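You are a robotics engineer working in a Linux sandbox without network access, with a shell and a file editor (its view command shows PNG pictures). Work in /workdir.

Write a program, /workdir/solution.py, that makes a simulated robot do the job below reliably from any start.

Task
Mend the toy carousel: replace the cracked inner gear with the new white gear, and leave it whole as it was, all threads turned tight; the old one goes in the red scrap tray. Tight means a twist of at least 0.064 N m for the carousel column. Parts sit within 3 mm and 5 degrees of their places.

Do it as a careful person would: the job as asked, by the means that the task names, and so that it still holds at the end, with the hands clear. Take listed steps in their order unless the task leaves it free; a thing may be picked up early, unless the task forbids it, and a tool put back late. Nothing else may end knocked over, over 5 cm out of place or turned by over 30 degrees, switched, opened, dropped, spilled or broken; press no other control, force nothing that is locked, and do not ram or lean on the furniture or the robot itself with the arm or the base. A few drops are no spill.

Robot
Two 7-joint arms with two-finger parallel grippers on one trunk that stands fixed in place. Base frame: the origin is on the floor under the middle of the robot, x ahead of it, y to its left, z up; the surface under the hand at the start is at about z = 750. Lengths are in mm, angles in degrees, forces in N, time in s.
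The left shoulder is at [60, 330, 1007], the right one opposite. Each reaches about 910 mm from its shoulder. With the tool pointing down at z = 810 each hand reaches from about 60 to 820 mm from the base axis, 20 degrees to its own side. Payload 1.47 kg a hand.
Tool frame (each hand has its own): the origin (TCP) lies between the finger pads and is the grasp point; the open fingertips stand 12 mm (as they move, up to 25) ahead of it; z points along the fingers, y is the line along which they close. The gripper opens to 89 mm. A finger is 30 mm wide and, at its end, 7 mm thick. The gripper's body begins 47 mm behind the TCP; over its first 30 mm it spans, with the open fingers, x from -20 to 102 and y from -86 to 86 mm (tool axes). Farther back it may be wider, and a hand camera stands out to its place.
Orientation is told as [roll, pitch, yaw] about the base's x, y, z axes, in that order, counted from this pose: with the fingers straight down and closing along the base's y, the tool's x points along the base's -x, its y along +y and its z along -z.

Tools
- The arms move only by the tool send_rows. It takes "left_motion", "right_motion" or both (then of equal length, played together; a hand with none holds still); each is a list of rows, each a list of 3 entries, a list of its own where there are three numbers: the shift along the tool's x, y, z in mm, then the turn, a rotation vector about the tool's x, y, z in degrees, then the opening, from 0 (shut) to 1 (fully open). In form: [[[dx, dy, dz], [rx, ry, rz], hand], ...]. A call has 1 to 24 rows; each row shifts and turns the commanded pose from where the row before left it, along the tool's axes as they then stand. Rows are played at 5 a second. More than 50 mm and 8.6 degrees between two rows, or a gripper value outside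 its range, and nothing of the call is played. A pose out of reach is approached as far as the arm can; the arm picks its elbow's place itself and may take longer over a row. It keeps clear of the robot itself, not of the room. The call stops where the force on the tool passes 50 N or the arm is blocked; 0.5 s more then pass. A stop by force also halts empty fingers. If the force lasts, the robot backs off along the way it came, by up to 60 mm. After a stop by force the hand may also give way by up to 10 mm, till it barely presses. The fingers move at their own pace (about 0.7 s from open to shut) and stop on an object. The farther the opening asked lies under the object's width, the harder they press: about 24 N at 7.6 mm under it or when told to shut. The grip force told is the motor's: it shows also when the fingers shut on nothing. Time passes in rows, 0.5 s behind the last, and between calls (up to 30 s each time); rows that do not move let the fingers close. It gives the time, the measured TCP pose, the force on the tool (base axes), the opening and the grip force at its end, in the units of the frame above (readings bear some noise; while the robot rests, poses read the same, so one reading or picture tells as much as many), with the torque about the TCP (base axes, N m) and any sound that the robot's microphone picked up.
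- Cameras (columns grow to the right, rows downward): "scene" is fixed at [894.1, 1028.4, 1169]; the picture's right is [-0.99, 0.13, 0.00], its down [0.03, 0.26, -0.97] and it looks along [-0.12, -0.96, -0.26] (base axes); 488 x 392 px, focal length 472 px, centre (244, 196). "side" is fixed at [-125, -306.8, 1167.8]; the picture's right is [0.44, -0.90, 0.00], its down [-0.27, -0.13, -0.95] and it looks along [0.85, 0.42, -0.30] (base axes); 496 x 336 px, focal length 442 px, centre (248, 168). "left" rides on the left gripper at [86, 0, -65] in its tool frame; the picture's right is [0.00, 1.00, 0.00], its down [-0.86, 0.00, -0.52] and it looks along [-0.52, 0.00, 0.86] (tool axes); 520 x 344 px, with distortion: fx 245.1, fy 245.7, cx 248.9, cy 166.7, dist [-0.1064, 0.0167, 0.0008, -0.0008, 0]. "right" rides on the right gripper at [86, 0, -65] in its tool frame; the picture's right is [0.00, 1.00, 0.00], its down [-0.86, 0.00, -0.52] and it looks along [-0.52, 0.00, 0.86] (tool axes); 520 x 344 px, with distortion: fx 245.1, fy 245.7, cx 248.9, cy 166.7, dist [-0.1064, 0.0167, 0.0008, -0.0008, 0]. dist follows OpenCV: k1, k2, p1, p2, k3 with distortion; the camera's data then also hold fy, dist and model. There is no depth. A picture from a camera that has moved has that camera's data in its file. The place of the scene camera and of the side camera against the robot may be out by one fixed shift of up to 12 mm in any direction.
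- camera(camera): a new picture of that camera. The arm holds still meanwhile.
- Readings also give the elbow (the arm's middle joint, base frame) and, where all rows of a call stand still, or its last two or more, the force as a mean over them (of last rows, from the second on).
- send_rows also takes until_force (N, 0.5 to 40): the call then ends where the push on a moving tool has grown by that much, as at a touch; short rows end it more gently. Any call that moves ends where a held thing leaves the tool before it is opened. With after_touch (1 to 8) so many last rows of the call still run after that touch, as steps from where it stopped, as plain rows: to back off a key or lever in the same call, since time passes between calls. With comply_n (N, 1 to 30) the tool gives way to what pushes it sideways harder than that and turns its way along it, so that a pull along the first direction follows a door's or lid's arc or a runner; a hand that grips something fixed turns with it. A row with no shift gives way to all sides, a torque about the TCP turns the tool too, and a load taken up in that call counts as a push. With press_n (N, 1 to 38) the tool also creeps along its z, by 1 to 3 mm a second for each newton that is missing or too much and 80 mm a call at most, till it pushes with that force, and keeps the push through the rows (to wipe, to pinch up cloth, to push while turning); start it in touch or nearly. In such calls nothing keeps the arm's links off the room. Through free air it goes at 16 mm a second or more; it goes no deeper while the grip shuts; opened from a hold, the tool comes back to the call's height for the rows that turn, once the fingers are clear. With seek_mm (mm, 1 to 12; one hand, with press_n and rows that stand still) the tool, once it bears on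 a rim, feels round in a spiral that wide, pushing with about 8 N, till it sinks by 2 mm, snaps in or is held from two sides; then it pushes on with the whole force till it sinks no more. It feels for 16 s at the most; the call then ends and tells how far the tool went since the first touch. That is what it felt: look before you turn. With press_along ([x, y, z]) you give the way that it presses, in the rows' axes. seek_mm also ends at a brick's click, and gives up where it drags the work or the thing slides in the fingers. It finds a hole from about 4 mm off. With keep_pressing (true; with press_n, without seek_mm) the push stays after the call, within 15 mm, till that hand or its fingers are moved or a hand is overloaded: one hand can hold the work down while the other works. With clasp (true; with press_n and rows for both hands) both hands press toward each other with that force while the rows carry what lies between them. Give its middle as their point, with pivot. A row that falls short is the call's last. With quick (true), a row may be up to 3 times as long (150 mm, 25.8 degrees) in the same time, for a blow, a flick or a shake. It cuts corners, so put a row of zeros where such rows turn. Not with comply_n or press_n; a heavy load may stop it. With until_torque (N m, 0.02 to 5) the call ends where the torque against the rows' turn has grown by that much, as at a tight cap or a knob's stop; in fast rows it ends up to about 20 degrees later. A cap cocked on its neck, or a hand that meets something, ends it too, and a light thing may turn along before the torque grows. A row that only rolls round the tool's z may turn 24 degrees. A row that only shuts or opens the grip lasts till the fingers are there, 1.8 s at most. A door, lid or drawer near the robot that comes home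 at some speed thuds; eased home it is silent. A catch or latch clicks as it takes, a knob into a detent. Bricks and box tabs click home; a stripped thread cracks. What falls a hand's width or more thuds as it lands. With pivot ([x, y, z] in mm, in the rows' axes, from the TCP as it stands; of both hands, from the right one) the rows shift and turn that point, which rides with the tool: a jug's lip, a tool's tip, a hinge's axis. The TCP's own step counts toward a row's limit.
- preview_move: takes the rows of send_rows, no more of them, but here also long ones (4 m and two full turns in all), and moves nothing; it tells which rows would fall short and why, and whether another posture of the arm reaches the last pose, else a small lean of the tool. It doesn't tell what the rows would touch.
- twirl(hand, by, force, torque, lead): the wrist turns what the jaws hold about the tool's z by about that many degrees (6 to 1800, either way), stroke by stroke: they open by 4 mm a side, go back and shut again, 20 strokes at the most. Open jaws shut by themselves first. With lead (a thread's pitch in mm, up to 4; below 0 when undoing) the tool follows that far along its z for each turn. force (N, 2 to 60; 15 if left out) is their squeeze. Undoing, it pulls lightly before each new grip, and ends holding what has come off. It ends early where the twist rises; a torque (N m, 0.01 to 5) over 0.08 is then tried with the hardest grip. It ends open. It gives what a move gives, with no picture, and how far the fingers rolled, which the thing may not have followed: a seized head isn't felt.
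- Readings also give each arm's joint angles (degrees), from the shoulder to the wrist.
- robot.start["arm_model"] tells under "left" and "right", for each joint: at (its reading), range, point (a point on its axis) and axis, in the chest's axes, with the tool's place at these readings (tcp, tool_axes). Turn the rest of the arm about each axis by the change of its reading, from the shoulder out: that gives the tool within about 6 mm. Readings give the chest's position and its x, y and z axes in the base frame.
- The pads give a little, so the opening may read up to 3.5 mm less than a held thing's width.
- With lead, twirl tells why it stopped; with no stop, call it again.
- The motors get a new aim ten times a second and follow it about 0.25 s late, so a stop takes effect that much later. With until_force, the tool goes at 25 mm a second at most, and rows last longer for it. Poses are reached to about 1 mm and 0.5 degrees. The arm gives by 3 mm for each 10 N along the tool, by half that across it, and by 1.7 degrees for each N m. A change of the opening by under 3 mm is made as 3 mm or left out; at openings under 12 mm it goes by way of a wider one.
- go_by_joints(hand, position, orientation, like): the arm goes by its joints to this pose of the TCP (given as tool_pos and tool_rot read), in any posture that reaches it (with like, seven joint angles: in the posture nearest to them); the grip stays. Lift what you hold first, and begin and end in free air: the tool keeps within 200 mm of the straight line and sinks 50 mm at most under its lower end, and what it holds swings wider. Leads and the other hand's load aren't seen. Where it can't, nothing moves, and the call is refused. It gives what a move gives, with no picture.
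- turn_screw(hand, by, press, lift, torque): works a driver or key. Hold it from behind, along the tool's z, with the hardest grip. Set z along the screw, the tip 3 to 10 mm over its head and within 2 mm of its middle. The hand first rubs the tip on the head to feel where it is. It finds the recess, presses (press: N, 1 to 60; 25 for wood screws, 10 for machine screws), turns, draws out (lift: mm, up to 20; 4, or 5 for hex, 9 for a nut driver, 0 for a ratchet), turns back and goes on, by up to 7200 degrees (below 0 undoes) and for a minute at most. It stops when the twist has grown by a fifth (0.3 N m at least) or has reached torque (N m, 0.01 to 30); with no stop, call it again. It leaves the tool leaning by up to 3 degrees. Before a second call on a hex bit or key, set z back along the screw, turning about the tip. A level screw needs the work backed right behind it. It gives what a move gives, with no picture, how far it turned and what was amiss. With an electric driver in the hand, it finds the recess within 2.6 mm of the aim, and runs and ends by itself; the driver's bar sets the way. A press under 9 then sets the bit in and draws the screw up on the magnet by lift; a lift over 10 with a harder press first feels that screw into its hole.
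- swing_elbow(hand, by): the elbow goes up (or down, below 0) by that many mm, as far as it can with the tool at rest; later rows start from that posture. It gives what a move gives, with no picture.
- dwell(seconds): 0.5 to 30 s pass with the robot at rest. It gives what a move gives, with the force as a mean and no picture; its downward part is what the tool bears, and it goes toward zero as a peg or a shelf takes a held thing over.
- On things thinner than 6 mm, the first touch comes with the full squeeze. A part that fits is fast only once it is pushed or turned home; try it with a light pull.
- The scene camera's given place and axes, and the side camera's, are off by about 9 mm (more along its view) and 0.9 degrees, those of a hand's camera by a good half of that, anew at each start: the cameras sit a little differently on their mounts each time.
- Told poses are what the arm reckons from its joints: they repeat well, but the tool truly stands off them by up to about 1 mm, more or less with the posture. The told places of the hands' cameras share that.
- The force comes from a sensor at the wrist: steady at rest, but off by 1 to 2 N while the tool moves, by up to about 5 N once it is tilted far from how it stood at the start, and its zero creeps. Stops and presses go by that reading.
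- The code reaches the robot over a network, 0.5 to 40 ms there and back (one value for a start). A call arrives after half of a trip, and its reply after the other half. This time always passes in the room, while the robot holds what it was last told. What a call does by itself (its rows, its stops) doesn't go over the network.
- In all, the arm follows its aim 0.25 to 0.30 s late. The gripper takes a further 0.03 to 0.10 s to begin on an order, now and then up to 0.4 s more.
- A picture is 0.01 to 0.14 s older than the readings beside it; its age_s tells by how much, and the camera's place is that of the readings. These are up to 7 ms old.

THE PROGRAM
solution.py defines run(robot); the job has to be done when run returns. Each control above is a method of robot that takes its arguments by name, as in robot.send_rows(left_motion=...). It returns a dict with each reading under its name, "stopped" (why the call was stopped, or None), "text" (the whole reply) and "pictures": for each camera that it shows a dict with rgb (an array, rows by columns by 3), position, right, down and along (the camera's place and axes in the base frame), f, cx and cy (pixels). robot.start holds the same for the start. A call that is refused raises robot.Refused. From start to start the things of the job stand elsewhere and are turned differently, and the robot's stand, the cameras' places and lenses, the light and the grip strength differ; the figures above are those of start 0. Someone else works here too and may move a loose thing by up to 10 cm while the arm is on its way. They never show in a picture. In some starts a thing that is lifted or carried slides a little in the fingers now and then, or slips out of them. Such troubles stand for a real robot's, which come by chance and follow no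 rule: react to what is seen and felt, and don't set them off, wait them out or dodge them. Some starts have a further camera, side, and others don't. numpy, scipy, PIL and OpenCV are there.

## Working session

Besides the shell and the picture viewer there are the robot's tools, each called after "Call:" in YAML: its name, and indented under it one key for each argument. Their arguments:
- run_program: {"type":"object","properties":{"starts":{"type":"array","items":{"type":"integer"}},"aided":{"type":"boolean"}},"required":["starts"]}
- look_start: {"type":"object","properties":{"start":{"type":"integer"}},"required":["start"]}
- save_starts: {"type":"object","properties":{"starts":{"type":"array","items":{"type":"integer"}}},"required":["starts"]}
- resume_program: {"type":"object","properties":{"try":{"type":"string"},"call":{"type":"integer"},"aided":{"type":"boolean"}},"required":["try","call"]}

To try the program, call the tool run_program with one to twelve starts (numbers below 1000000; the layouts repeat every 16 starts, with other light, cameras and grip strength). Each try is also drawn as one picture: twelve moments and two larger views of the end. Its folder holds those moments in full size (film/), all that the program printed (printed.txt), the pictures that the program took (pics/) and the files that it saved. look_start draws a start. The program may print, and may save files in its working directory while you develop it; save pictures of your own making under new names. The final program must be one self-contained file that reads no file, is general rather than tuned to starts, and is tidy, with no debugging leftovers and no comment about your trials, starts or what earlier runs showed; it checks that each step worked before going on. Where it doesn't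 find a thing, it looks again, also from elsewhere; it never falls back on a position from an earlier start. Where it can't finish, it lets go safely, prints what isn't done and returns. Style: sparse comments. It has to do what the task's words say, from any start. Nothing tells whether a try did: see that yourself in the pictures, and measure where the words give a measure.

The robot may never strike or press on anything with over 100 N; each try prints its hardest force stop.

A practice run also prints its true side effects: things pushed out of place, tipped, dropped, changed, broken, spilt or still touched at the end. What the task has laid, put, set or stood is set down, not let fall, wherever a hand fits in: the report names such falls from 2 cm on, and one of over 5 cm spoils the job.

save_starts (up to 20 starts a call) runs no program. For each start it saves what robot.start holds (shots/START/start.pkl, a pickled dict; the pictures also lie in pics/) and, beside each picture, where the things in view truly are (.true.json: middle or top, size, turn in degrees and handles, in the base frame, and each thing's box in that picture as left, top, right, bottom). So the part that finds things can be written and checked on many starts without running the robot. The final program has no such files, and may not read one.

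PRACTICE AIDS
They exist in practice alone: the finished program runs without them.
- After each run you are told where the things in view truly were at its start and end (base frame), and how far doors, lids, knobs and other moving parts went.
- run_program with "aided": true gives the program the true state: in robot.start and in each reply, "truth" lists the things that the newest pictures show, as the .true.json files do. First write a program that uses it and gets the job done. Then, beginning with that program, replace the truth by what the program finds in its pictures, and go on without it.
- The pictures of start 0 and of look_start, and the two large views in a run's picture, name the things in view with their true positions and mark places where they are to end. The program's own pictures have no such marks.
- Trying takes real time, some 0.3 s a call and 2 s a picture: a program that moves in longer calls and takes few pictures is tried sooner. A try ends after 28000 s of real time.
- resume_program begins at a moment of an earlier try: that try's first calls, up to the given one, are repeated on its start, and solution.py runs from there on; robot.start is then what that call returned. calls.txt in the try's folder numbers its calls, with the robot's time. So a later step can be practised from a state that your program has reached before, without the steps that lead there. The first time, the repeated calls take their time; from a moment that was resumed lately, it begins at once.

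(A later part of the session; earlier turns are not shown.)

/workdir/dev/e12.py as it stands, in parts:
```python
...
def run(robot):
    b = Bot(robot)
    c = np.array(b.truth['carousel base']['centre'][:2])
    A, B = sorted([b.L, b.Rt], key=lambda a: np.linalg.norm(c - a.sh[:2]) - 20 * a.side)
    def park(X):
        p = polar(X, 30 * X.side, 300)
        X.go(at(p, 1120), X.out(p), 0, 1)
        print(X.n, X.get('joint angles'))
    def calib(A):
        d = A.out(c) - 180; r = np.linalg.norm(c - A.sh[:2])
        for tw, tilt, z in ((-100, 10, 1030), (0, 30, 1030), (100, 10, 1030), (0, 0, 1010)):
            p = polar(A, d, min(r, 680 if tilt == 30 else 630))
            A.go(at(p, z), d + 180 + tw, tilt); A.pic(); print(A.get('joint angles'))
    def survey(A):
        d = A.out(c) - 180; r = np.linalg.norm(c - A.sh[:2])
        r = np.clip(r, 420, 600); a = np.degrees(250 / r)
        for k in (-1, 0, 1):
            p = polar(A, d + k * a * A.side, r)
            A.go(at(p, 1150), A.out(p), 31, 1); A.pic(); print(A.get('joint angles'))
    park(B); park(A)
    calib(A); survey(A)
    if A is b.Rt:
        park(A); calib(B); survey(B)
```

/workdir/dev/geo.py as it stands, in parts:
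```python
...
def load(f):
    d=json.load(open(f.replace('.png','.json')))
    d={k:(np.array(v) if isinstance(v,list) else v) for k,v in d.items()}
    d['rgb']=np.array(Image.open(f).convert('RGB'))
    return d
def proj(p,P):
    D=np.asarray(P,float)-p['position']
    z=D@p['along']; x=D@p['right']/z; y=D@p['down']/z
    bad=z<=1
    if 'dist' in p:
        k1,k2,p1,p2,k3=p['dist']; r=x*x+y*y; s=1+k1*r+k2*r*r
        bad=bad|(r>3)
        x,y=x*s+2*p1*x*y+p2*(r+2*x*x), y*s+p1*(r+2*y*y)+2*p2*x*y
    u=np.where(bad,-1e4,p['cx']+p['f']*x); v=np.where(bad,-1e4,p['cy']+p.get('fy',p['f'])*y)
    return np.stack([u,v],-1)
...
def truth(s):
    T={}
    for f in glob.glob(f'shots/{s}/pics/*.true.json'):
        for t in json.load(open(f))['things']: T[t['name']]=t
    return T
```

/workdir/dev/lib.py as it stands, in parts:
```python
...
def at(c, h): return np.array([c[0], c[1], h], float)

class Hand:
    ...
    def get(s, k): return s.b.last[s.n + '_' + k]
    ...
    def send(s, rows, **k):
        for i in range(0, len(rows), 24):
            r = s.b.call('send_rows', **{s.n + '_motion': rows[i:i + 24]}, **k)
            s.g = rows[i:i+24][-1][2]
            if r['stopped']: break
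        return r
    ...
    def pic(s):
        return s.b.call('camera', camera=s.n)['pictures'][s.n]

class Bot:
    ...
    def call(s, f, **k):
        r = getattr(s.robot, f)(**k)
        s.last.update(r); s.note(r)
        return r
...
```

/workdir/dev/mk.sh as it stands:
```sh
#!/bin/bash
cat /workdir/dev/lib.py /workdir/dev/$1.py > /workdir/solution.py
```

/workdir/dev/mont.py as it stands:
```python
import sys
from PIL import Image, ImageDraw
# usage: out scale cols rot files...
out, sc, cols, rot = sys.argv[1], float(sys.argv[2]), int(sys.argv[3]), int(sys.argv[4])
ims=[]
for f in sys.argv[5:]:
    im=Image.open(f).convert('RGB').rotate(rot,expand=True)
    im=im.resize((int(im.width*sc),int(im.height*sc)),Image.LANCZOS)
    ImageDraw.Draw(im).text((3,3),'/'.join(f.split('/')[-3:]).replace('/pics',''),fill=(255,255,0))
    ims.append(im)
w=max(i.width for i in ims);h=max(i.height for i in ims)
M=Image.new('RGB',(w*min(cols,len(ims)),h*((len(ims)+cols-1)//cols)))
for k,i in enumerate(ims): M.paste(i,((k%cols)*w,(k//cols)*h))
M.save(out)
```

View /workdir/dev/v.png

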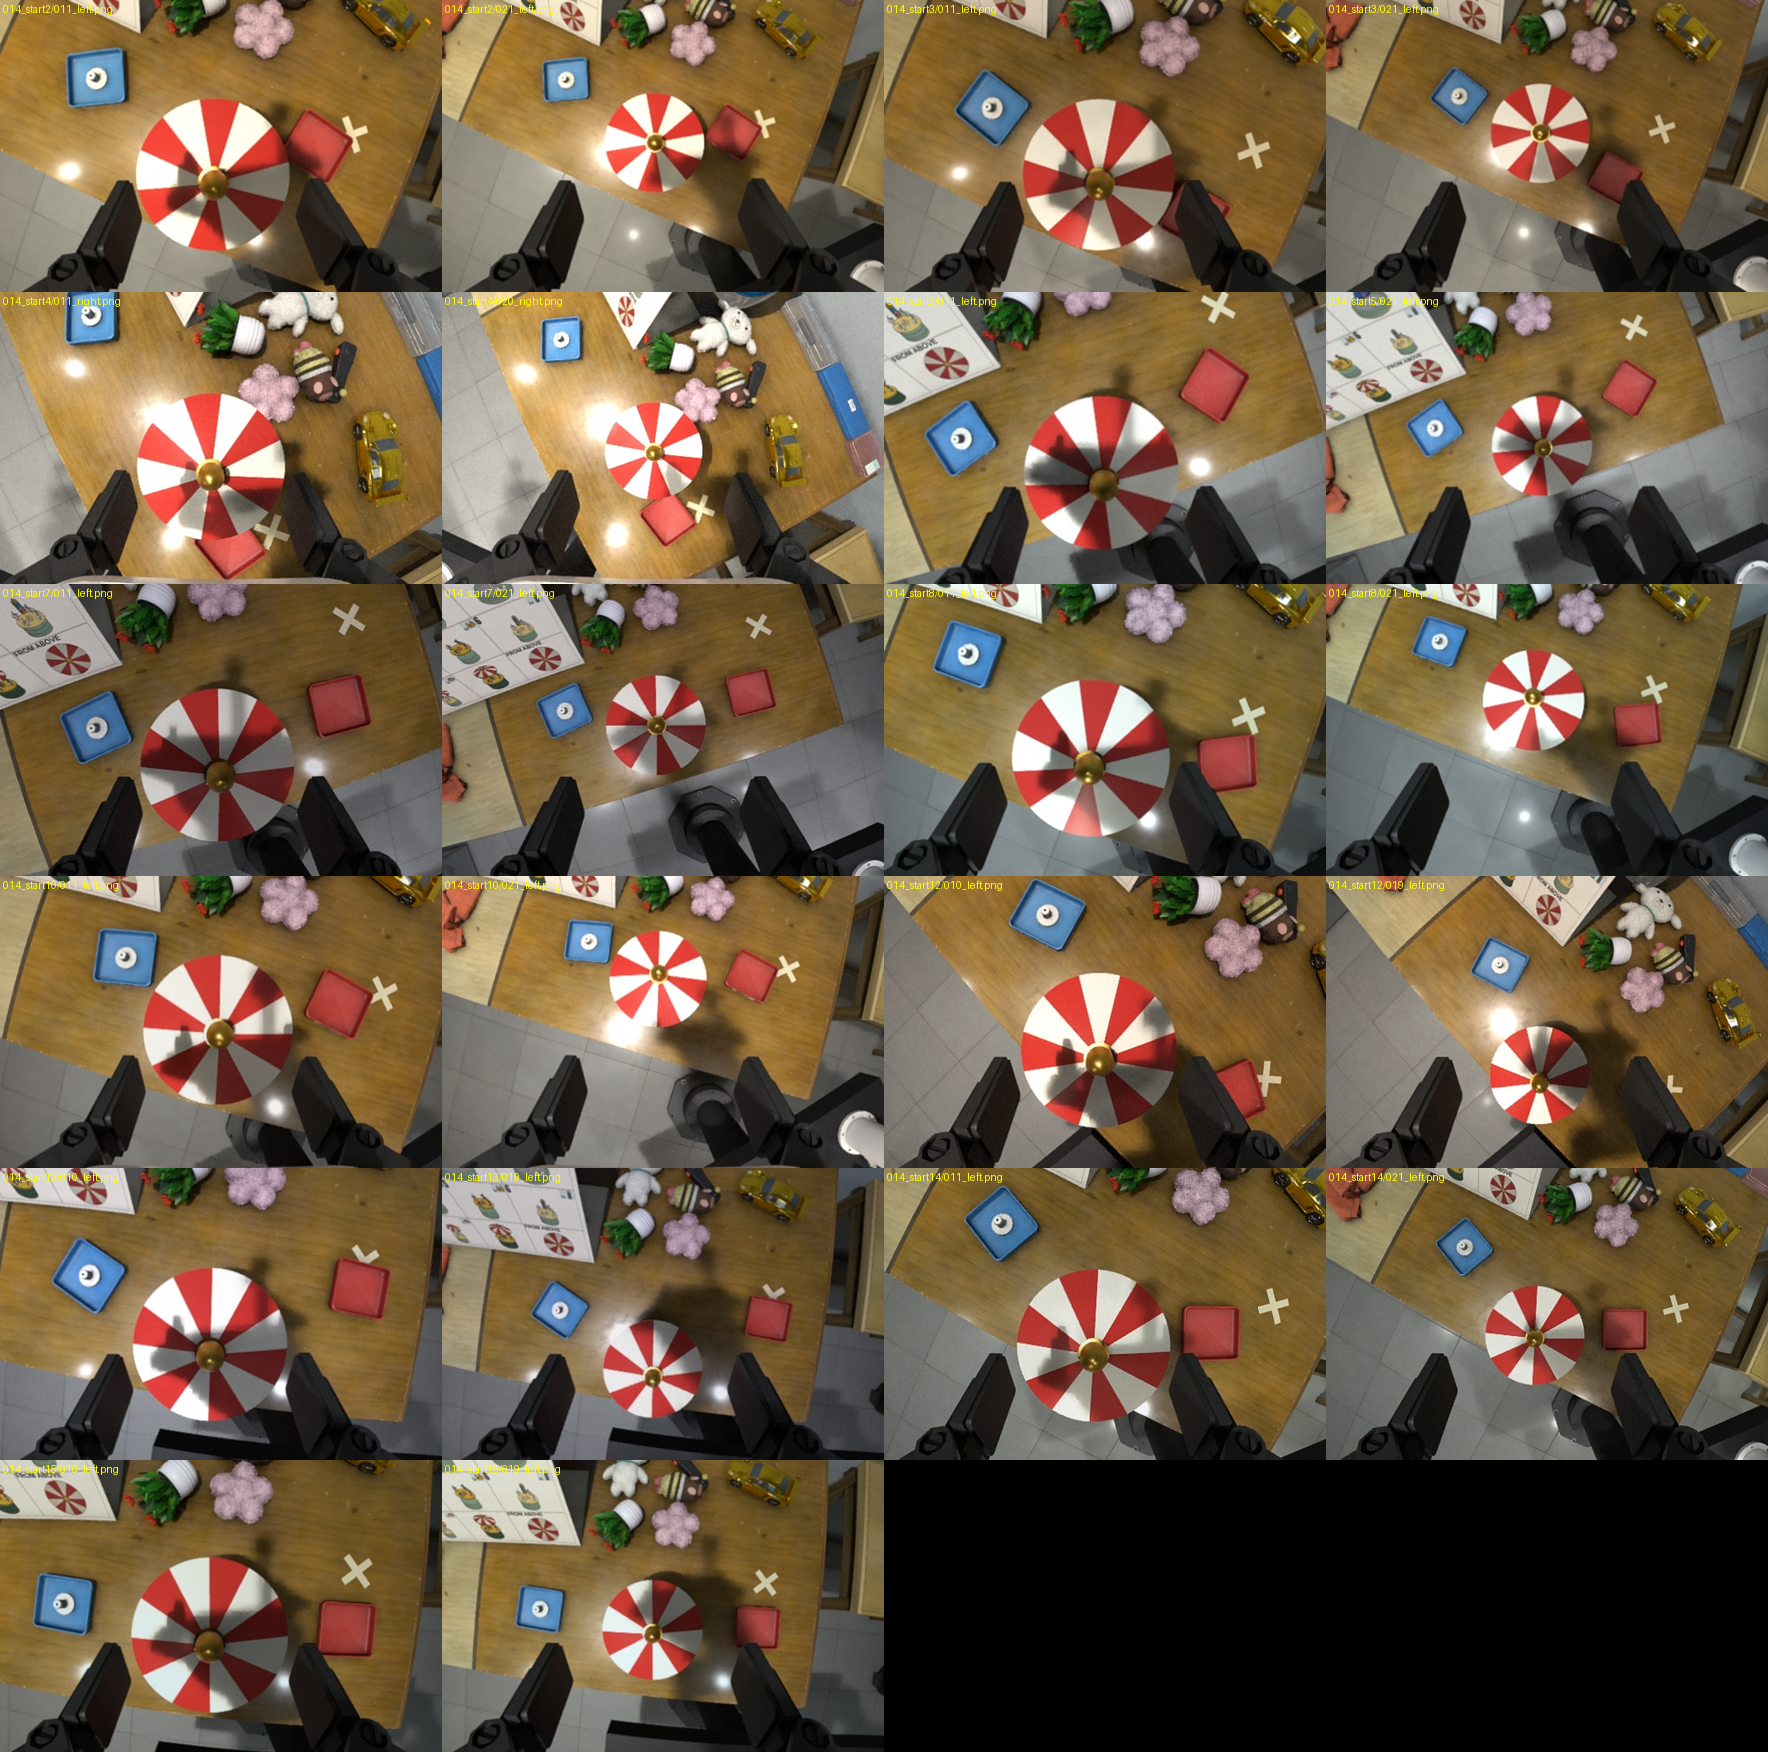

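```bash
cd /workdir; cat > dev/cal0.py <<'EOF'
import sys; sys.path.insert(0,'dev')
from geo import *
from scipy.spatial.transform import Rotation as Rot
from scipy.optimize import least_squares
from scipy.ndimage import map_coordinates
def corr(p,k):
    q=dict(p); A=np.stack([p['right'],p['down'],p['along']],1)
    q['position']=p['position']+A@k[:3]
    A=A@Rot.from_rotvec(k[3:6],degrees=True).as_matrix()
    q['right'],q['down'],q['along']=A.T
    return q
def red(p):
    f=p['rgb'].astype(np.float32)+8
    return np.log(f[...,0]/f[...,1])
def samp(im,uv):
    return cv2.remap(im,uv[...,0].astype(np.float32),uv[...,1].astype(np.float32),cv2.INTER_LINEAR,borderMode=cv2.BORDER_REPLICATE)
def model(x,G):
    cx,cy,ph=x; R,zr,sl=G
    P=[];T=[];S=[]
    for k in range(12):
        a=np.radians(ph+30*k); r=np.linspace(25,76,10)
        d=np.array([np.cos(a),np.sin(a),0])
        P.append(r[:,None]*d+np.outer(zr+(80-r)*sl,[0,0,1])); T.append(np.tile(d-[0,0,sl],(10,1))); S+= [0]*10
    a=np.radians(ph+np.arange(0,360,30)[:,None]+np.linspace(5,25,5)).ravel()
    P.append(np.stack([R*np.cos(a),R*np.sin(a),zr+0*a],1)); T.append(np.stack([-np.sin(a),np.cos(a),0*a],1)); S+=[1]*len(a)
    return np.vstack(P)+[cx,cy,0],np.vstack(T),np.array(S)
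def edges(p,P,T,span):
    u=proj(p,P); t=proj(p,P+T*.5)-u; t/=np.linalg.norm(t,axis=1,keepdims=True)+1e-9; n=t[:,::-1]*[1,-1]
    s=np.arange(-span-1,span+1.01,.5)
    im=p['rgb'].astype(np.float32)
    pr=sum(samp(im,u[:,None]+n[:,None]*s[:,None]+t[:,None]*o) for o in(-1,0,1))/3
    g=np.linalg.norm(pr[:,4:]-pr[:,:-4],axis=2); s=s[2:-2]
    i=g[:,1:-1].argmax(1)+1; r=np.arange(len(g))
    a,b,c=g[r,i-1],g[r,i],g[r,i+1]
    d=s[i]+.25*(a-c)/np.minimum(a-2*b+c,-1e-6)
    ok=(b>25)&(b>=a)&(b>=c)&(u[:,0]>3)&(u[:,0]<516)&(u[:,1]>3)&(u[:,1]<340)
    return u+n*d[:,None],n,ok
def coarse(p,c):
    m=red(p); t=np.arange(-20,21,2.); X,Y=np.meshgrid(c[0]+t,c[1]+t); C=np.stack([X.ravel(),Y.ravel(),0*X.ravel()],1)
    a=np.radians(np.arange(0,360,7.5)); z=0
    for r in(30,50,70):
        P=np.stack([r*np.cos(a),r*np.sin(a),0*a+912+(80-r)*.45],1)
        z=z+np.clip(samp(m,proj(p,C[:,None]+P)),0,.8)@np.exp(6j*a)
    i=np.abs(z).argmax(); return np.array([*C[i,:2],np.degrees(np.angle(z[i]))/6-15])
def fit(pics,c,G,freeG=False):
    xs=[coarse(p,c) for p in pics]; k=np.zeros(6); obs=[]
    for p,x in zip(pics,xs):
        y=np.r_[x,0]
        mod=lambda y:model(y[:3],G)[0]+[0,0,y[3]]
        for span in(7,4,2.5):
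            P,T,S=model(y[:3],G); q,n,ok=edges(p,mod(y),T,span)
            y=least_squares(lambda y:((proj(p,mod(y))-q)*n).sum(1)[ok],y,loss='cauchy',f_scale=.7).x
        obs.append((p,q,n,ok,y))
    ph0=obs[0][4][2]
    def res(v):
        g=v[9:12] if freeG else G
        out=[v[:3]/6*.3,v[3:6]/.7*.3]
        for p,q,n,ok,y in obs:
            ph=v[8]+np.round((y[2]-ph0)/60)*60
            out.append(((proj(corr(p,v[:6]),model([v[6],v[7],ph],g)[0])-q)*n).sum(1)[ok])
        return np.concatenate(out)
    v=np.r_[k,obs[0][4][:3],G if freeG else []]
    v=least_squares(res,v,loss='soft_l1',f_scale=.5).x
    r=least_squares(res,v,loss='cauchy',f_scale=.5)
    return r.x,np.median(np.abs(r.fun))*1.48,obs
if __name__=='__main__':
    np.set_printoptions(precision=2,suppress=True,linewidth=160)
    for s in (0,2,3,4,5,7,8,10,12,13,14,15):
        fs=[f for f in sorted(glob.glob(f'runs/014_start{s}/pics/*.png')) if '/000_' not in f][:4]
        T=truth(s)['carousel base']; c=T['centre'][:2]
        v,e,obs=fit([load(f) for f in fs],c,np.array([80,912,.45]),True)
        print(s,v[:6],v[6:8]-c,np.round((v[8]-T['yaw'])%60,1),v[9:],round(e,2))
EOF
time python dev/cal0.py
```

```text
0 [ 4.83  4.19 -0.98  0.22  0.02 -0.23] [-1.29 -0.89] 30.4 [ 79.57 919.78   0.42] 0.23
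2 [-4.33  3.39 -1.2   0.1   0.21  0.47] [0.07 0.01] 30.1 [ 79.75 918.23   0.42] 0.47
3 [-1.4   2.7  -3.17 -0.2  -0.1   0.35] [-1.73 -1.02] 29.9 [ 79.22 920.33   0.42] 0.4
4 [ 0.27  2.95 -9.67  0.36  0.22 -0.98] [ 0.05 -0.44] 29.8 [ 79.65 919.07   0.42] 0.41
5 [-6.61 -4.42  1.42 -0.28  0.02 -0.21] [-0.49  0.63] 30.3 [ 80.11 917.21   0.42] 0.45
7 [-5.61 -7.21 -3.97 -0.3   0.26  1.08] [ 0.29 -3.29] 28.8 [ 83.26 913.34   0.42] 0.39
8 [ 4.19  5.74  4.42 -0.09  0.15  0.12] [-1.29  1.39] 30.5 [ 79.21 919.91   0.42] 0.38
10 [-2.59  2.1  -8.07 -0.02 -0.59 -0.41] [-0.59 -2.49] 29.9 [ 79.89 918.11   0.42] 0.39
12 [-1.43  2.05 -0.32 -0.19 -0.13  0.4 ] [0.28 0.54] 29.6 [ 80.93 917.44   0.42] 0.27
13 [ 0.95 -0.11 -1.46 -0.15  0.39  0.05] [ 1.28 -0.85] 30.5 [ 79.74 919.1    0.42] 0.4
14 [ 0.86  0.99 -3.28  0.31  0.48 -0.15] [-0.41  1.76] 30.2 [ 80.32 918.75   0.42] 0.22
15 [ 1.5   2.35  2.34 -0.17 -0.04  0.17] [-1.63  0.54] 30.0 [ 79.41 918.58   0.42] 0.36
real	0m12.499s
user	0m12.781s
sys	0m0.246s
```

```bash
cd /workdir; cat > dev/cal1.py <<'EOF'
from cal0 import *
np.set_printoptions(precision=2,suppress=True,linewidth=160)
ims=[]
for s in (0,2,3,4,5,7,8,10,12,13,14,15):
    fs=[f for f in sorted(glob.glob(f'runs/014_start{s}/pics/*.png')) if '/000_' not in f][:4]
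    T=truth(s)['carousel base']; c=T['centre'][:2]
    G=np.array([80,918.5,.42])
    v,e,obs=fit([load(f) for f in fs],c,G)
    print(s,v[:6],v[6:8]-c,round(e,2))
    for p,q,n,ok,y in obs:
        pc=corr(p,v[:6]); mod=lambda y:model(y[:3],G)[0]+[0,0,y[3]]
        r=least_squares(lambda y:((proj(pc,mod(y))-q)*n).sum(1)[ok],y,loss='cauchy',f_scale=.5)
        print('     ',r.x[:2]-v[6:8],round(r.x[3],2),round((r.x[2]-v[8]+30)%60-30,2),round(np.median(np.abs(r.fun))*1.48,2),p['age_s'])
        if s==7:
            im=cv2.resize(p['rgb'],None,fx=2,fy=2,interpolation=cv2.INTER_CUBIC)
            for u in proj(pc,mod(r.x)): cv2.circle(im,tuple(np.round((u*2+.5)*16).astype(int)),16,(0,255,0),-1,cv2.LINE_AA,4)
            ims.append(im)
Image.fromarray(np.vstack([np.hstack(ims[:2]),np.hstack(ims[2:])])).save('dev/v.png')
EOF
python dev/cal1.py
```

```text
0 [ 4.88  3.02 -0.87  0.03  0.02 -0.24] [-1.27 -0.9 ] 0.25
      [-0.06  0.08] -0.12 0.03 0.21 0.027
      [ 0.23 -0.11] 0.28 0.04 0.21 0.019
      [-0.08 -0.14] -0.18 -0.01 0.23 0.045
      [0.08 0.02] 0.28 -0.03 0.23 0.024
2 [-4.38  3.88 -2.03  0.2   0.22  0.44] [0.06 0.03] 0.49
      [0.11 0.07] -0.45 -0.04 0.43 0.039
      [-0.2   0.03] -0.38 -0.06 0.48 0.035
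      [0.04 0.11] 0.35 0.01 0.51 0.051
      [ 0.07 -0.03] 0.06 0.05 0.49 0.035
3 [-1.42  1.23 -3.42 -0.4  -0.1   0.35] [-1.57 -1.1 ] 0.38
      [ 0.08 -0.08] -0.08 -0.04 0.39 0.023
      [ 0.08 -0.03] 0.18 -0.03 0.4 0.035
      [0.08 0.16] 0.29 0.08 0.4 0.047
      [-0.21  0.05] -0.15 -0.02 0.38 0.036
4 [  0.24   2.45 -10.03   0.29   0.22  -0.98] [ 0.05 -0.44] 0.41
      [-0.17  0.07] -0.07 0.05 0.51 0.091
      [0.05 0.05] -0.22 0.03 0.4 0.075
      [ 0.01 -0.16] -0.21 0.03 0.35 0.072
      [0.15 0.07] 0.26 -0.03 0.36 0.07
5 [-6.63 -3.22  0.47 -0.07  0.04 -0.22] [-0.52  0.66] 0.45
      [-0.06 -0.01] -0.46 0.06 0.5 0.043
      [-0.22  0.13] 0.15 0.05 0.46 0.038
      [ 0.19 -0.05] 0.09 0.01 0.5 0.03
      [0.06 0.07] -0.15 -0.04 0.42 0.042
7 [-5.47 -2.6  -1.25  0.28  0.29  1.11] [-0.2  -3.06] 0.44
      [-0.14  0.17] 0.93 0.09 0.25 0.123
      [ 0.1 -0.1] 0.11 -0.01 0.27 0.113
      [-0.41 -0.13] -0.39 -0.06 0.29 0.126
      [-0.01 -0.2 ] -0.33 0.05 0.43 0.129
8 [ 4.31  4.99  3.96 -0.12  0.13  0.1 ] [-0.95  1.26] 0.38
      [ 0.18 -0.04] -0.27 0.0 0.44 0.024
      [-0.18  0.08] -0.24 0.04 0.39 0.02
      [0.08 0.04] 0.0 -0.04 0.43 0.03
      [-0.02  0.  ] -0.09 -0.02 0.33 0.026
10 [-2.58  2.45 -8.56  0.06 -0.59 -0.4 ] [-0.55 -2.52] 0.39
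      [-0.16 -0.07] 0.13 -0.08 0.36 0.032
      [-0.13  0.1 ] -0.93 0.07 0.39 0.045
      [ 0.02 -0.04] 0.05 -0.01 0.33 0.048
      [0.14 0.03] 0.21 0.01 0.41 0.042
12 [-1.4   3.09  0.9  -0.03 -0.14  0.4 ] [0.28 0.56] 0.26
      [-0.05  0.07] 0.24 0.05 0.28 0.045
      [ 0.06 -0.01] -0.01 -0.03 0.28 0.038
      [-0.11 -0.08] 0.05 -0.03 0.24 0.027
      [ 0.06 -0.08] -0.16 0.03 0.23 0.04
13 [ 0.94 -0.76 -1.53 -0.26  0.39  0.05] [ 1.29 -0.86] 0.4
      [0.02 0.09] -0.2 0.04 0.39 0.045
      [0.18 0.04] 0.5 -0.07 0.42 0.026
      [-0.02 -0.  ] -0.11 -0.01 0.39 0.018
      [-0.03 -0.05] 0.04 0.02 0.4 0.043
14 [ 0.8   0.74 -2.32  0.25  0.49 -0.15] [-0.39  1.76] 0.21
      [0.11 0.1 ] 0.07 -0.04 0.22 0.023
      [ 0.23 -0.15] 0.49 0.02 0.22 0.04
      [-0.14  0.06] -0.12 0.02 0.19 0.047
      [-0.05 -0.11] 0.04 0.01 0.19 0.031
15 [ 1.52  2.44  1.06 -0.12 -0.05  0.15] [-1.66  0.53] 0.36
      [ 0.04 -0.11] -0.29 -0.03 0.34 0.026
      [-0.22  0.03] -0.2 -0.0 0.39 0.039
      [0.19 0.06] 0.06 0.02 0.36 0.042
      [0.02 0.1 ] 0.1 -0.01 0.38 0.021
```

View /workdir/dev/v.png

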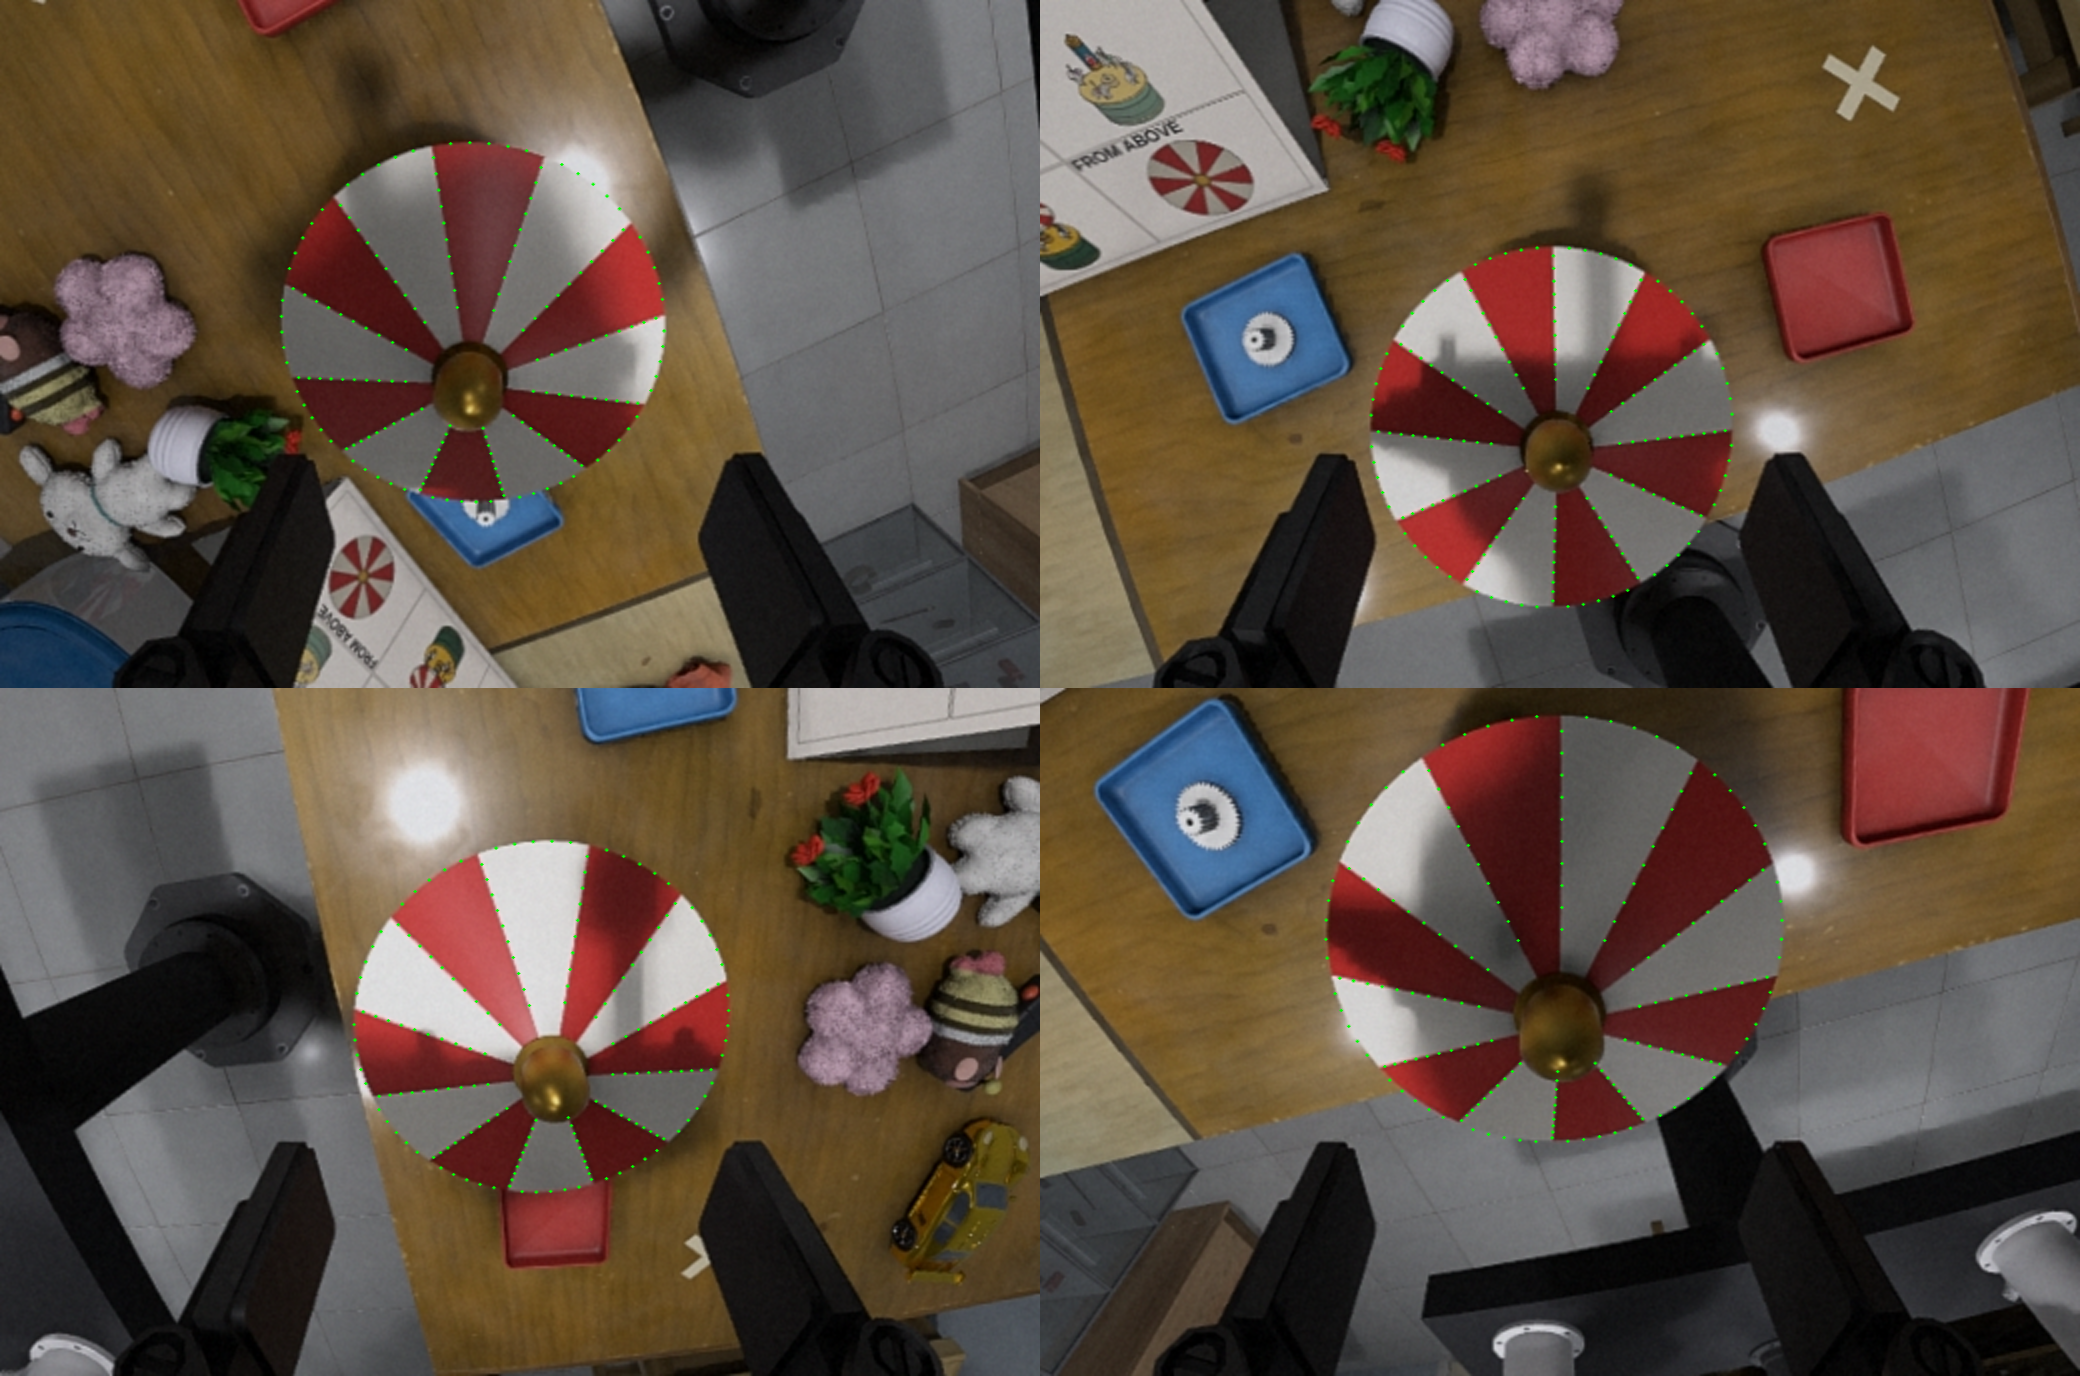

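```bash
cd /workdir; cat > dev/cal2.py <<'EOF'
from cal0 import *
np.set_printoptions(precision=2,suppress=True,linewidth=160)
for s in (0,2,3,4,'4b',5,7,8,10,12,13,14,15):
    b=s=='4b'; s=4 if b else s
    fs=[f for f in sorted(glob.glob(f'runs/014_start{s}/pics/*.png')) if '/000_' not in f][7*b:][:4]
    T=truth(s)['carousel base']; c=T['centre'][:2]
    G=np.array([80,918.5,.42])
    v,e,obs=fit([load(f) for f in fs],c,G)
    sg=[]
    for p,q,n,ok,y in obs:
        g=p['rgb'].astype(np.float32).mean(2); a=samp(g,(q+2.5*n)[None])[0]; d=samp(g,(q-2.5*n)[None])[0]
        sg.append((a-d)/(a+d))
    def res(v,tilt):
        out=[v[:3]/6*.3,v[3:6]/.7*.3,v[10:12]*(.01 if tilt else 100),(v[12:15]-G)*[.01,.01,1]*(1 if tilt>1 else 1000)]
        for (p,q,n,ok,y),sn in zip(obs,sg):
            ph=v[8]+np.round((y[2]-obs[0][4][2])/60)*60
            P=model([0,0,ph],v[12:15])[0]-[0,0,930]
            P=Rot.from_rotvec([v[10],v[11],0],degrees=True).apply(P)+[v[6],v[7],930]
            out.append((((proj(corr(p,v[:6]),P)-q)*n).sum(1)-v[9]*sn)[ok])
        return np.concatenate(out)
    for tilt in(0,1,2):
        r=least_squares(res,np.r_[v,0,0,0,G],loss='cauchy',f_scale=.4,args=(tilt,)); w=r.x
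        print(s,w[:6],w[6:8]-c,round(w[9],2),w[10:12],w[12:] if tilt>1 else '',round(np.median(np.abs(r.fun))*1.48,2))
EOF
python dev/cal2.py
```

```text
0 [ 4.88  3.57 -1.55  0.12  0.01 -0.27] [-1.29 -0.88] 0.42 [-0.  0.]  0.13
0 [ 4.86  3.55 -1.55  0.11  0.02 -0.27] [-1.29 -0.87] 0.43 [-0.01  0.02]  0.13
0 [ 4.82  4.02 -0.94  0.18  0.02 -0.27] [-1.29 -0.88] 0.42 [-0.02  0.01] [ 79.54 919.71   0.42] 0.13
2 [-4.13  3.87 -1.3   0.19  0.15  0.48] [0.03 0.03] 0.91 [0. 0.]  0.17
2 [-4.08  3.1  -1.76  0.06  0.13  0.46] [0.08 0.  ] 0.92 [0.16 0.08]  0.16
2 [-4.06  3.29 -1.27  0.06  0.13  0.46] [0.06 0.  ] 0.92 [0.16 0.08] [ 79.63 918.27   0.42] 0.16
3 [-1.51  1.13 -3.81 -0.42 -0.08  0.33] [-1.54 -1.08] 0.74 [-0.  0.]  0.14
3 [-1.63  1.   -3.78 -0.46 -0.04  0.36] [-1.51 -1.07] 0.75 [-0.06  0.16]  0.13
3 [-1.59  2.19 -3.15 -0.31 -0.04  0.36] [-1.68 -1.  ] 0.74 [-0.08  0.12] [ 79.16 920.08   0.42] 0.11
4 [  0.13   2.43 -10.48   0.28   0.26  -1.02] [ 0.01 -0.42] 0.84 [0. 0.]  0.2
4 [  0.19   2.34 -10.46   0.26   0.24  -1.04] [ 0.04 -0.42] 0.84 [0.03 0.09]  0.19
4 [  0.19   2.25 -10.72   0.25   0.24  -1.04] [ 0.03 -0.43] 0.84 [0.04 0.08] [ 80.14 918.44   0.42] 0.19
4 [-4.07 -3.56  3.78  0.2   0.02 -0.75] [1.49 1.09] 0.66 [-0. -0.]  0.14
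4 [-4.07 -3.58  3.78  0.2   0.02 -0.75] [1.47 1.11] 0.65 [-0.06 -0.08]  0.14
4 [-4.05 -2.81  3.65  0.23  0.02 -0.75] [0.84 1.6 ] 0.66 [-0.1  -0.13] [ 79.75 919.89   0.42] 0.12
5 [-6.72 -4.56  1.51 -0.31  0.05 -0.2 ] [-0.48  0.66] 0.79 [-0. -0.]  0.18
5 [-6.72 -4.51  1.49 -0.3   0.05 -0.2 ] [-0.49  0.66] 0.79 [-0.01 -0.02]  0.18
5 [-6.72 -4.58  1.6  -0.32  0.05 -0.2 ] [-0.49  0.66] 0.79 [-0.   -0.02] [ 79.94 917.19   0.42] 0.18
7 [-5.55 -2.54 -1.49  0.31  0.32  1.24] [-0.2  -3.06] 0.44 [-0. -0.]  0.38
7 [-5.49 -1.74 -1.72  0.51  0.31  1.12] [-0.34 -3.09] 0.42 [-0.28 -0.39]  0.31
7 [-5.7  -6.95 -4.5  -0.19  0.28  1.1 ] [ 0.23 -3.27] 0.44 [-0.17 -0.13] [ 83.49 913.02   0.42] 0.33
8 [ 4.2   5.47  4.51 -0.14  0.15  0.1 ] [-1.27  1.4 ] 0.76 [0. 0.]  0.13
8 [ 4.22  5.29  4.54 -0.17  0.15  0.09] [-1.23  1.38] 0.76 [0.06 0.02]  0.13
8 [ 4.21  5.6   4.54 -0.14  0.15  0.09] [-1.32  1.42] 0.76 [0.05 0.01] [ 78.99 919.99   0.42] 0.12
10 [-2.67  2.43 -8.26  0.05 -0.58 -0.43] [-0.63 -2.43] 0.68 [0. 0.]  0.16
10 [-2.62  2.3  -8.24  0.01 -0.59 -0.42] [-0.63 -2.45] 0.68 [0.12 0.01]  0.16
10 [-2.62  1.88 -8.21 -0.04 -0.59 -0.42] [-0.47 -2.56] 0.68 [0.14 0.02] [ 79.87 917.9    0.42] 0.15
12 [-1.34  3.1   0.71 -0.02 -0.16  0.41] [0.27 0.57] 0.52 [ 0. -0.]  0.16
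12 [-1.41  3.25  0.69  0.02 -0.13  0.43] [0.24 0.56] 0.52 [ 0.05 -0.13]  0.16
12 [-1.41  2.3  -0.37 -0.12 -0.14  0.42] [0.24 0.55] 0.52 [ 0.04 -0.11] [ 80.85 917.51   0.42] 0.15
13 [ 0.95 -0.97 -1.74 -0.33  0.39  0.04] [ 1.27 -0.84] 0.7 [ 0. -0.]  0.14
13 [ 0.95 -0.84 -1.76 -0.29  0.39  0.04] [ 1.25 -0.84] 0.7 [ 0.01 -0.1 ]  0.13
13 [ 0.94 -0.62 -1.72 -0.25  0.39  0.04] [ 1.24 -0.84] 0.7 [ 0.01 -0.12] [ 79.91 918.73   0.42] 0.13
14 [ 0.9   0.66 -3.51  0.25  0.47 -0.15] [-0.42  1.77] 0.35 [-0.  0.]  0.16
14 [ 0.88  0.64 -3.48  0.25  0.47 -0.14] [-0.41  1.77] 0.35 [-0.01  0.03]  0.16
14 [ 0.88  0.9  -3.41  0.3   0.47 -0.14] [-0.41  1.77] 0.35 [-0.01  0.02] [ 80.36 918.66   0.42] 0.16
15 [ 1.52  2.35  2.39 -0.17 -0.05  0.14] [-1.64  0.55] 0.64 [0. 0.]  0.18
15 [ 1.53  2.17  2.57 -0.23 -0.05  0.12] [-1.59  0.54] 0.64 [0.03 0.16]  0.18
15 [ 1.56  1.64  2.5  -0.34 -0.06  0.12] [-1.59  0.54] 0.64 [0.03 0.17] [ 79.37 918.31   0.41] 0.18
```

```bash
cd /workdir; mkdir -p dev/s1; for d in 002 003 004 005 006 007 008 009 011 012; do for f in runs/${d}_start1/pics/*_left.*; do b=$(basename $f); cp $f dev/s1/${d}_$b; done; done; rm dev/s1/*_000_*; python dev/mont.py dev/v.png 0.5 7 0 $(ls dev/s1/*.png | grep -v /012_)
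```

```text
(no output)
```

View /workdir/dev/v.png

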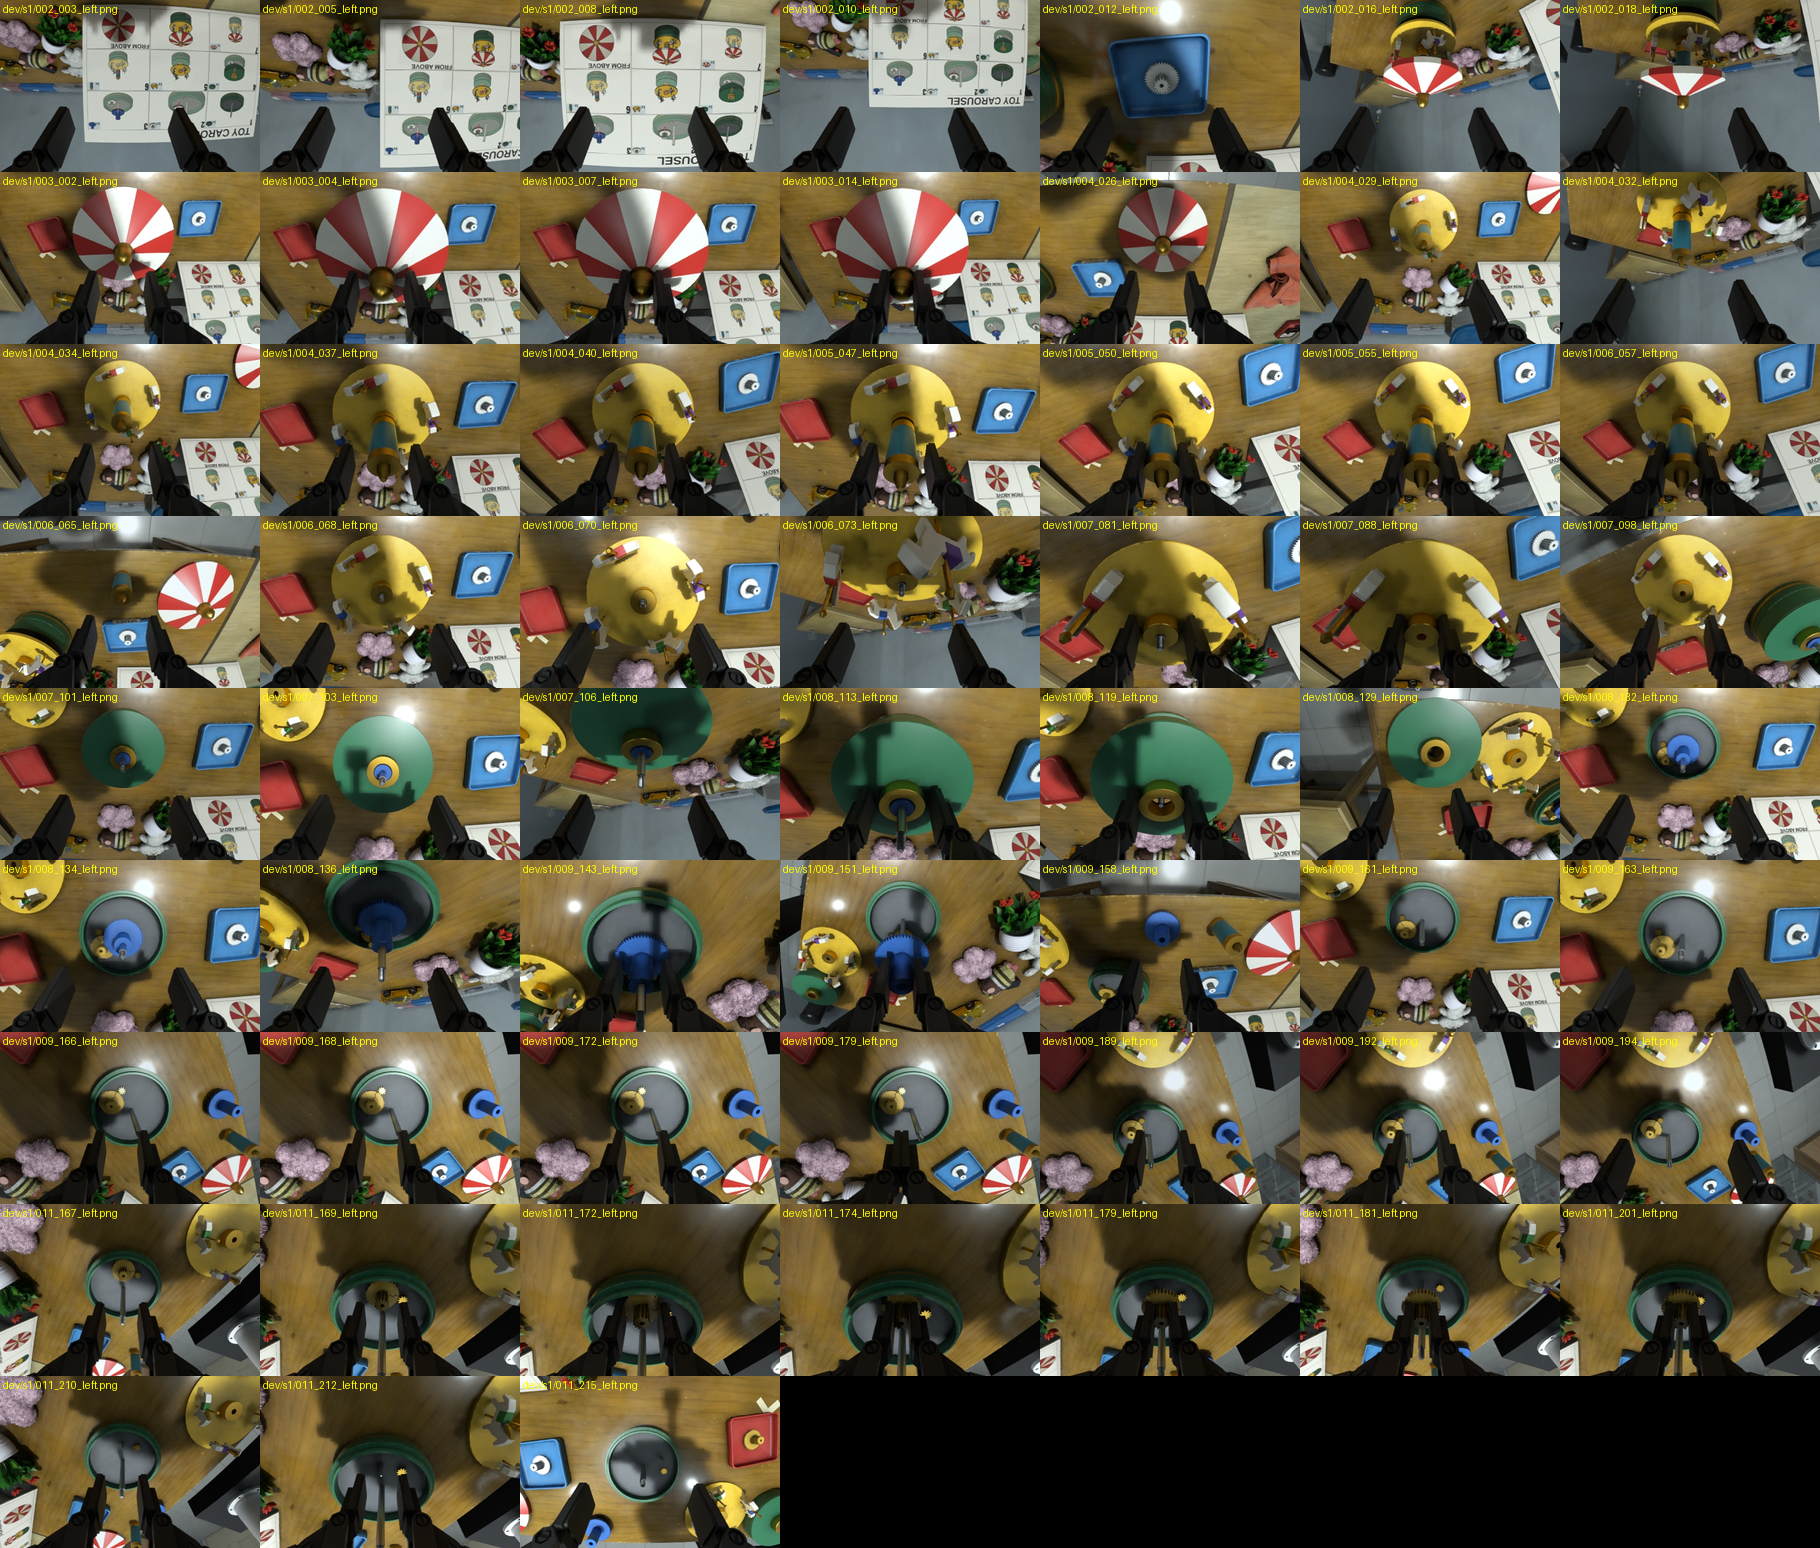

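```bash
cd /workdir; cat > dev/e13.py <<'EOF'
def polar(A, deg, r): return A.sh[:2] + r * np.array([np.cos(np.radians(deg)), np.sin(np.radians(deg))])
def run(robot):
    b = Bot(robot)
    c = np.array(b.truth['carousel base']['centre'][:2])
    A, B = sorted([b.L, b.Rt], key=lambda a: np.linalg.norm(c - a.sh[:2]))
    def go(A, *a):
        A.go(*a, quiet=True); b.call('dwell', seconds=.5)
    def park(X):
        p = polar(X, 30 * X.side, 300)
        go(X, at(p, 1120), X.out(p), 0, 1)
    def calib(A):
        d = A.out(c) - 180; r = np.linalg.norm(c - A.sh[:2])
        for tw, tilt, z in ((-100, 0, 1015), (0, 30, 1030), (100, 0, 1015), (0, 0, 1010)):
            p = polar(A, d, min(r, 680 if tilt == 30 else 650))
            go(A, at(p, z), d + 180 + tw, tilt); A.pic()
    def survey(A):
        d = A.out(c) - 180; r = np.linalg.norm(c - A.sh[:2])
        r = np.clip(r, 420, 600); a = np.degrees(250 / r)
        for k in (-1, 0, 1):
            p = polar(A, d + k * a * A.side, r)
            go(A, at(p, 1150), A.out(p), 31, 1); A.pic()
    park(B); park(A)
    calib(A); survey(A)
    for w in (60, 40, 20, 0):
        A.send([[[0,0,0],[0,0,0],w/88.7]]*2); A.pic(); print(A.get('grip_width'))
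EOF
sh dev/mk.sh e13; python - <<'EOF'
import pickle
s=pickle.load(open('/workdir/shots/0/start.pkl','rb'))
print(s.keys()); 
for k,v in s['arm_model']['left'].items(): print(k,v)
print(s['pictures']['scene'].keys())
EOF
```

```text
dict_keys(['stopped', 'text', 'time_s', 'left_tool_pos', 'left_tool_rot', 'left_force', 'left_ft_torque', 'left_grip_width', 'left_finger_force', 'left_joint angles', 'left_elbow', 'right_tool_pos', 'right_tool_rot', 'right_force', 'right_ft_torque', 'right_grip_width', 'right_finger_force', 'right_joint angles', 'right_elbow', 'chest position', 'chest axes', 'pictures', 'arm_model'])
at [51.1, -17.74, -13.4, 104.92, -4.01, 92.32, -141.8]
range [[-175.0, 175.0], [-116.0, 118.0], [-175.0, 175.0], [-3.0, 181.0], [-175.0, 175.0], [-95.0, 178.0], [-175.0, 175.0]]
point [[60.0, 330.0, 0.0], [60.0, 330.0, 0.0], [4.0, 399.5, 279.1], [44.0, 369.2, 294.6], [314.0, 164.2, 386.0], [314.0, 164.2, 386.0], [373.8, 117.1, 289.0]]
axis [[0.0, 0.0, -1.0], [0.7782, 0.628, 0.0], [0.1913, -0.2371, -0.9525], [0.6184, 0.7827, -0.0706], [-0.7858, 0.6171, -0.0411], [0.6177, 0.7864, -0.0007], [-0.0001, 0.001, 1.0]]
slides [False, False, False, False, False, False, False]
tcp [373.8, 117.0, 139.2]
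tool_axes [[-1.0, -0.0009, -0.0001], [-0.0009, 1.0, -0.001], [0.0001, -0.001, -1.0]]
dict_keys(['position', 'right', 'down', 'along', 'f', 'cx', 'cy', 'age_s', 'rgb'])
```

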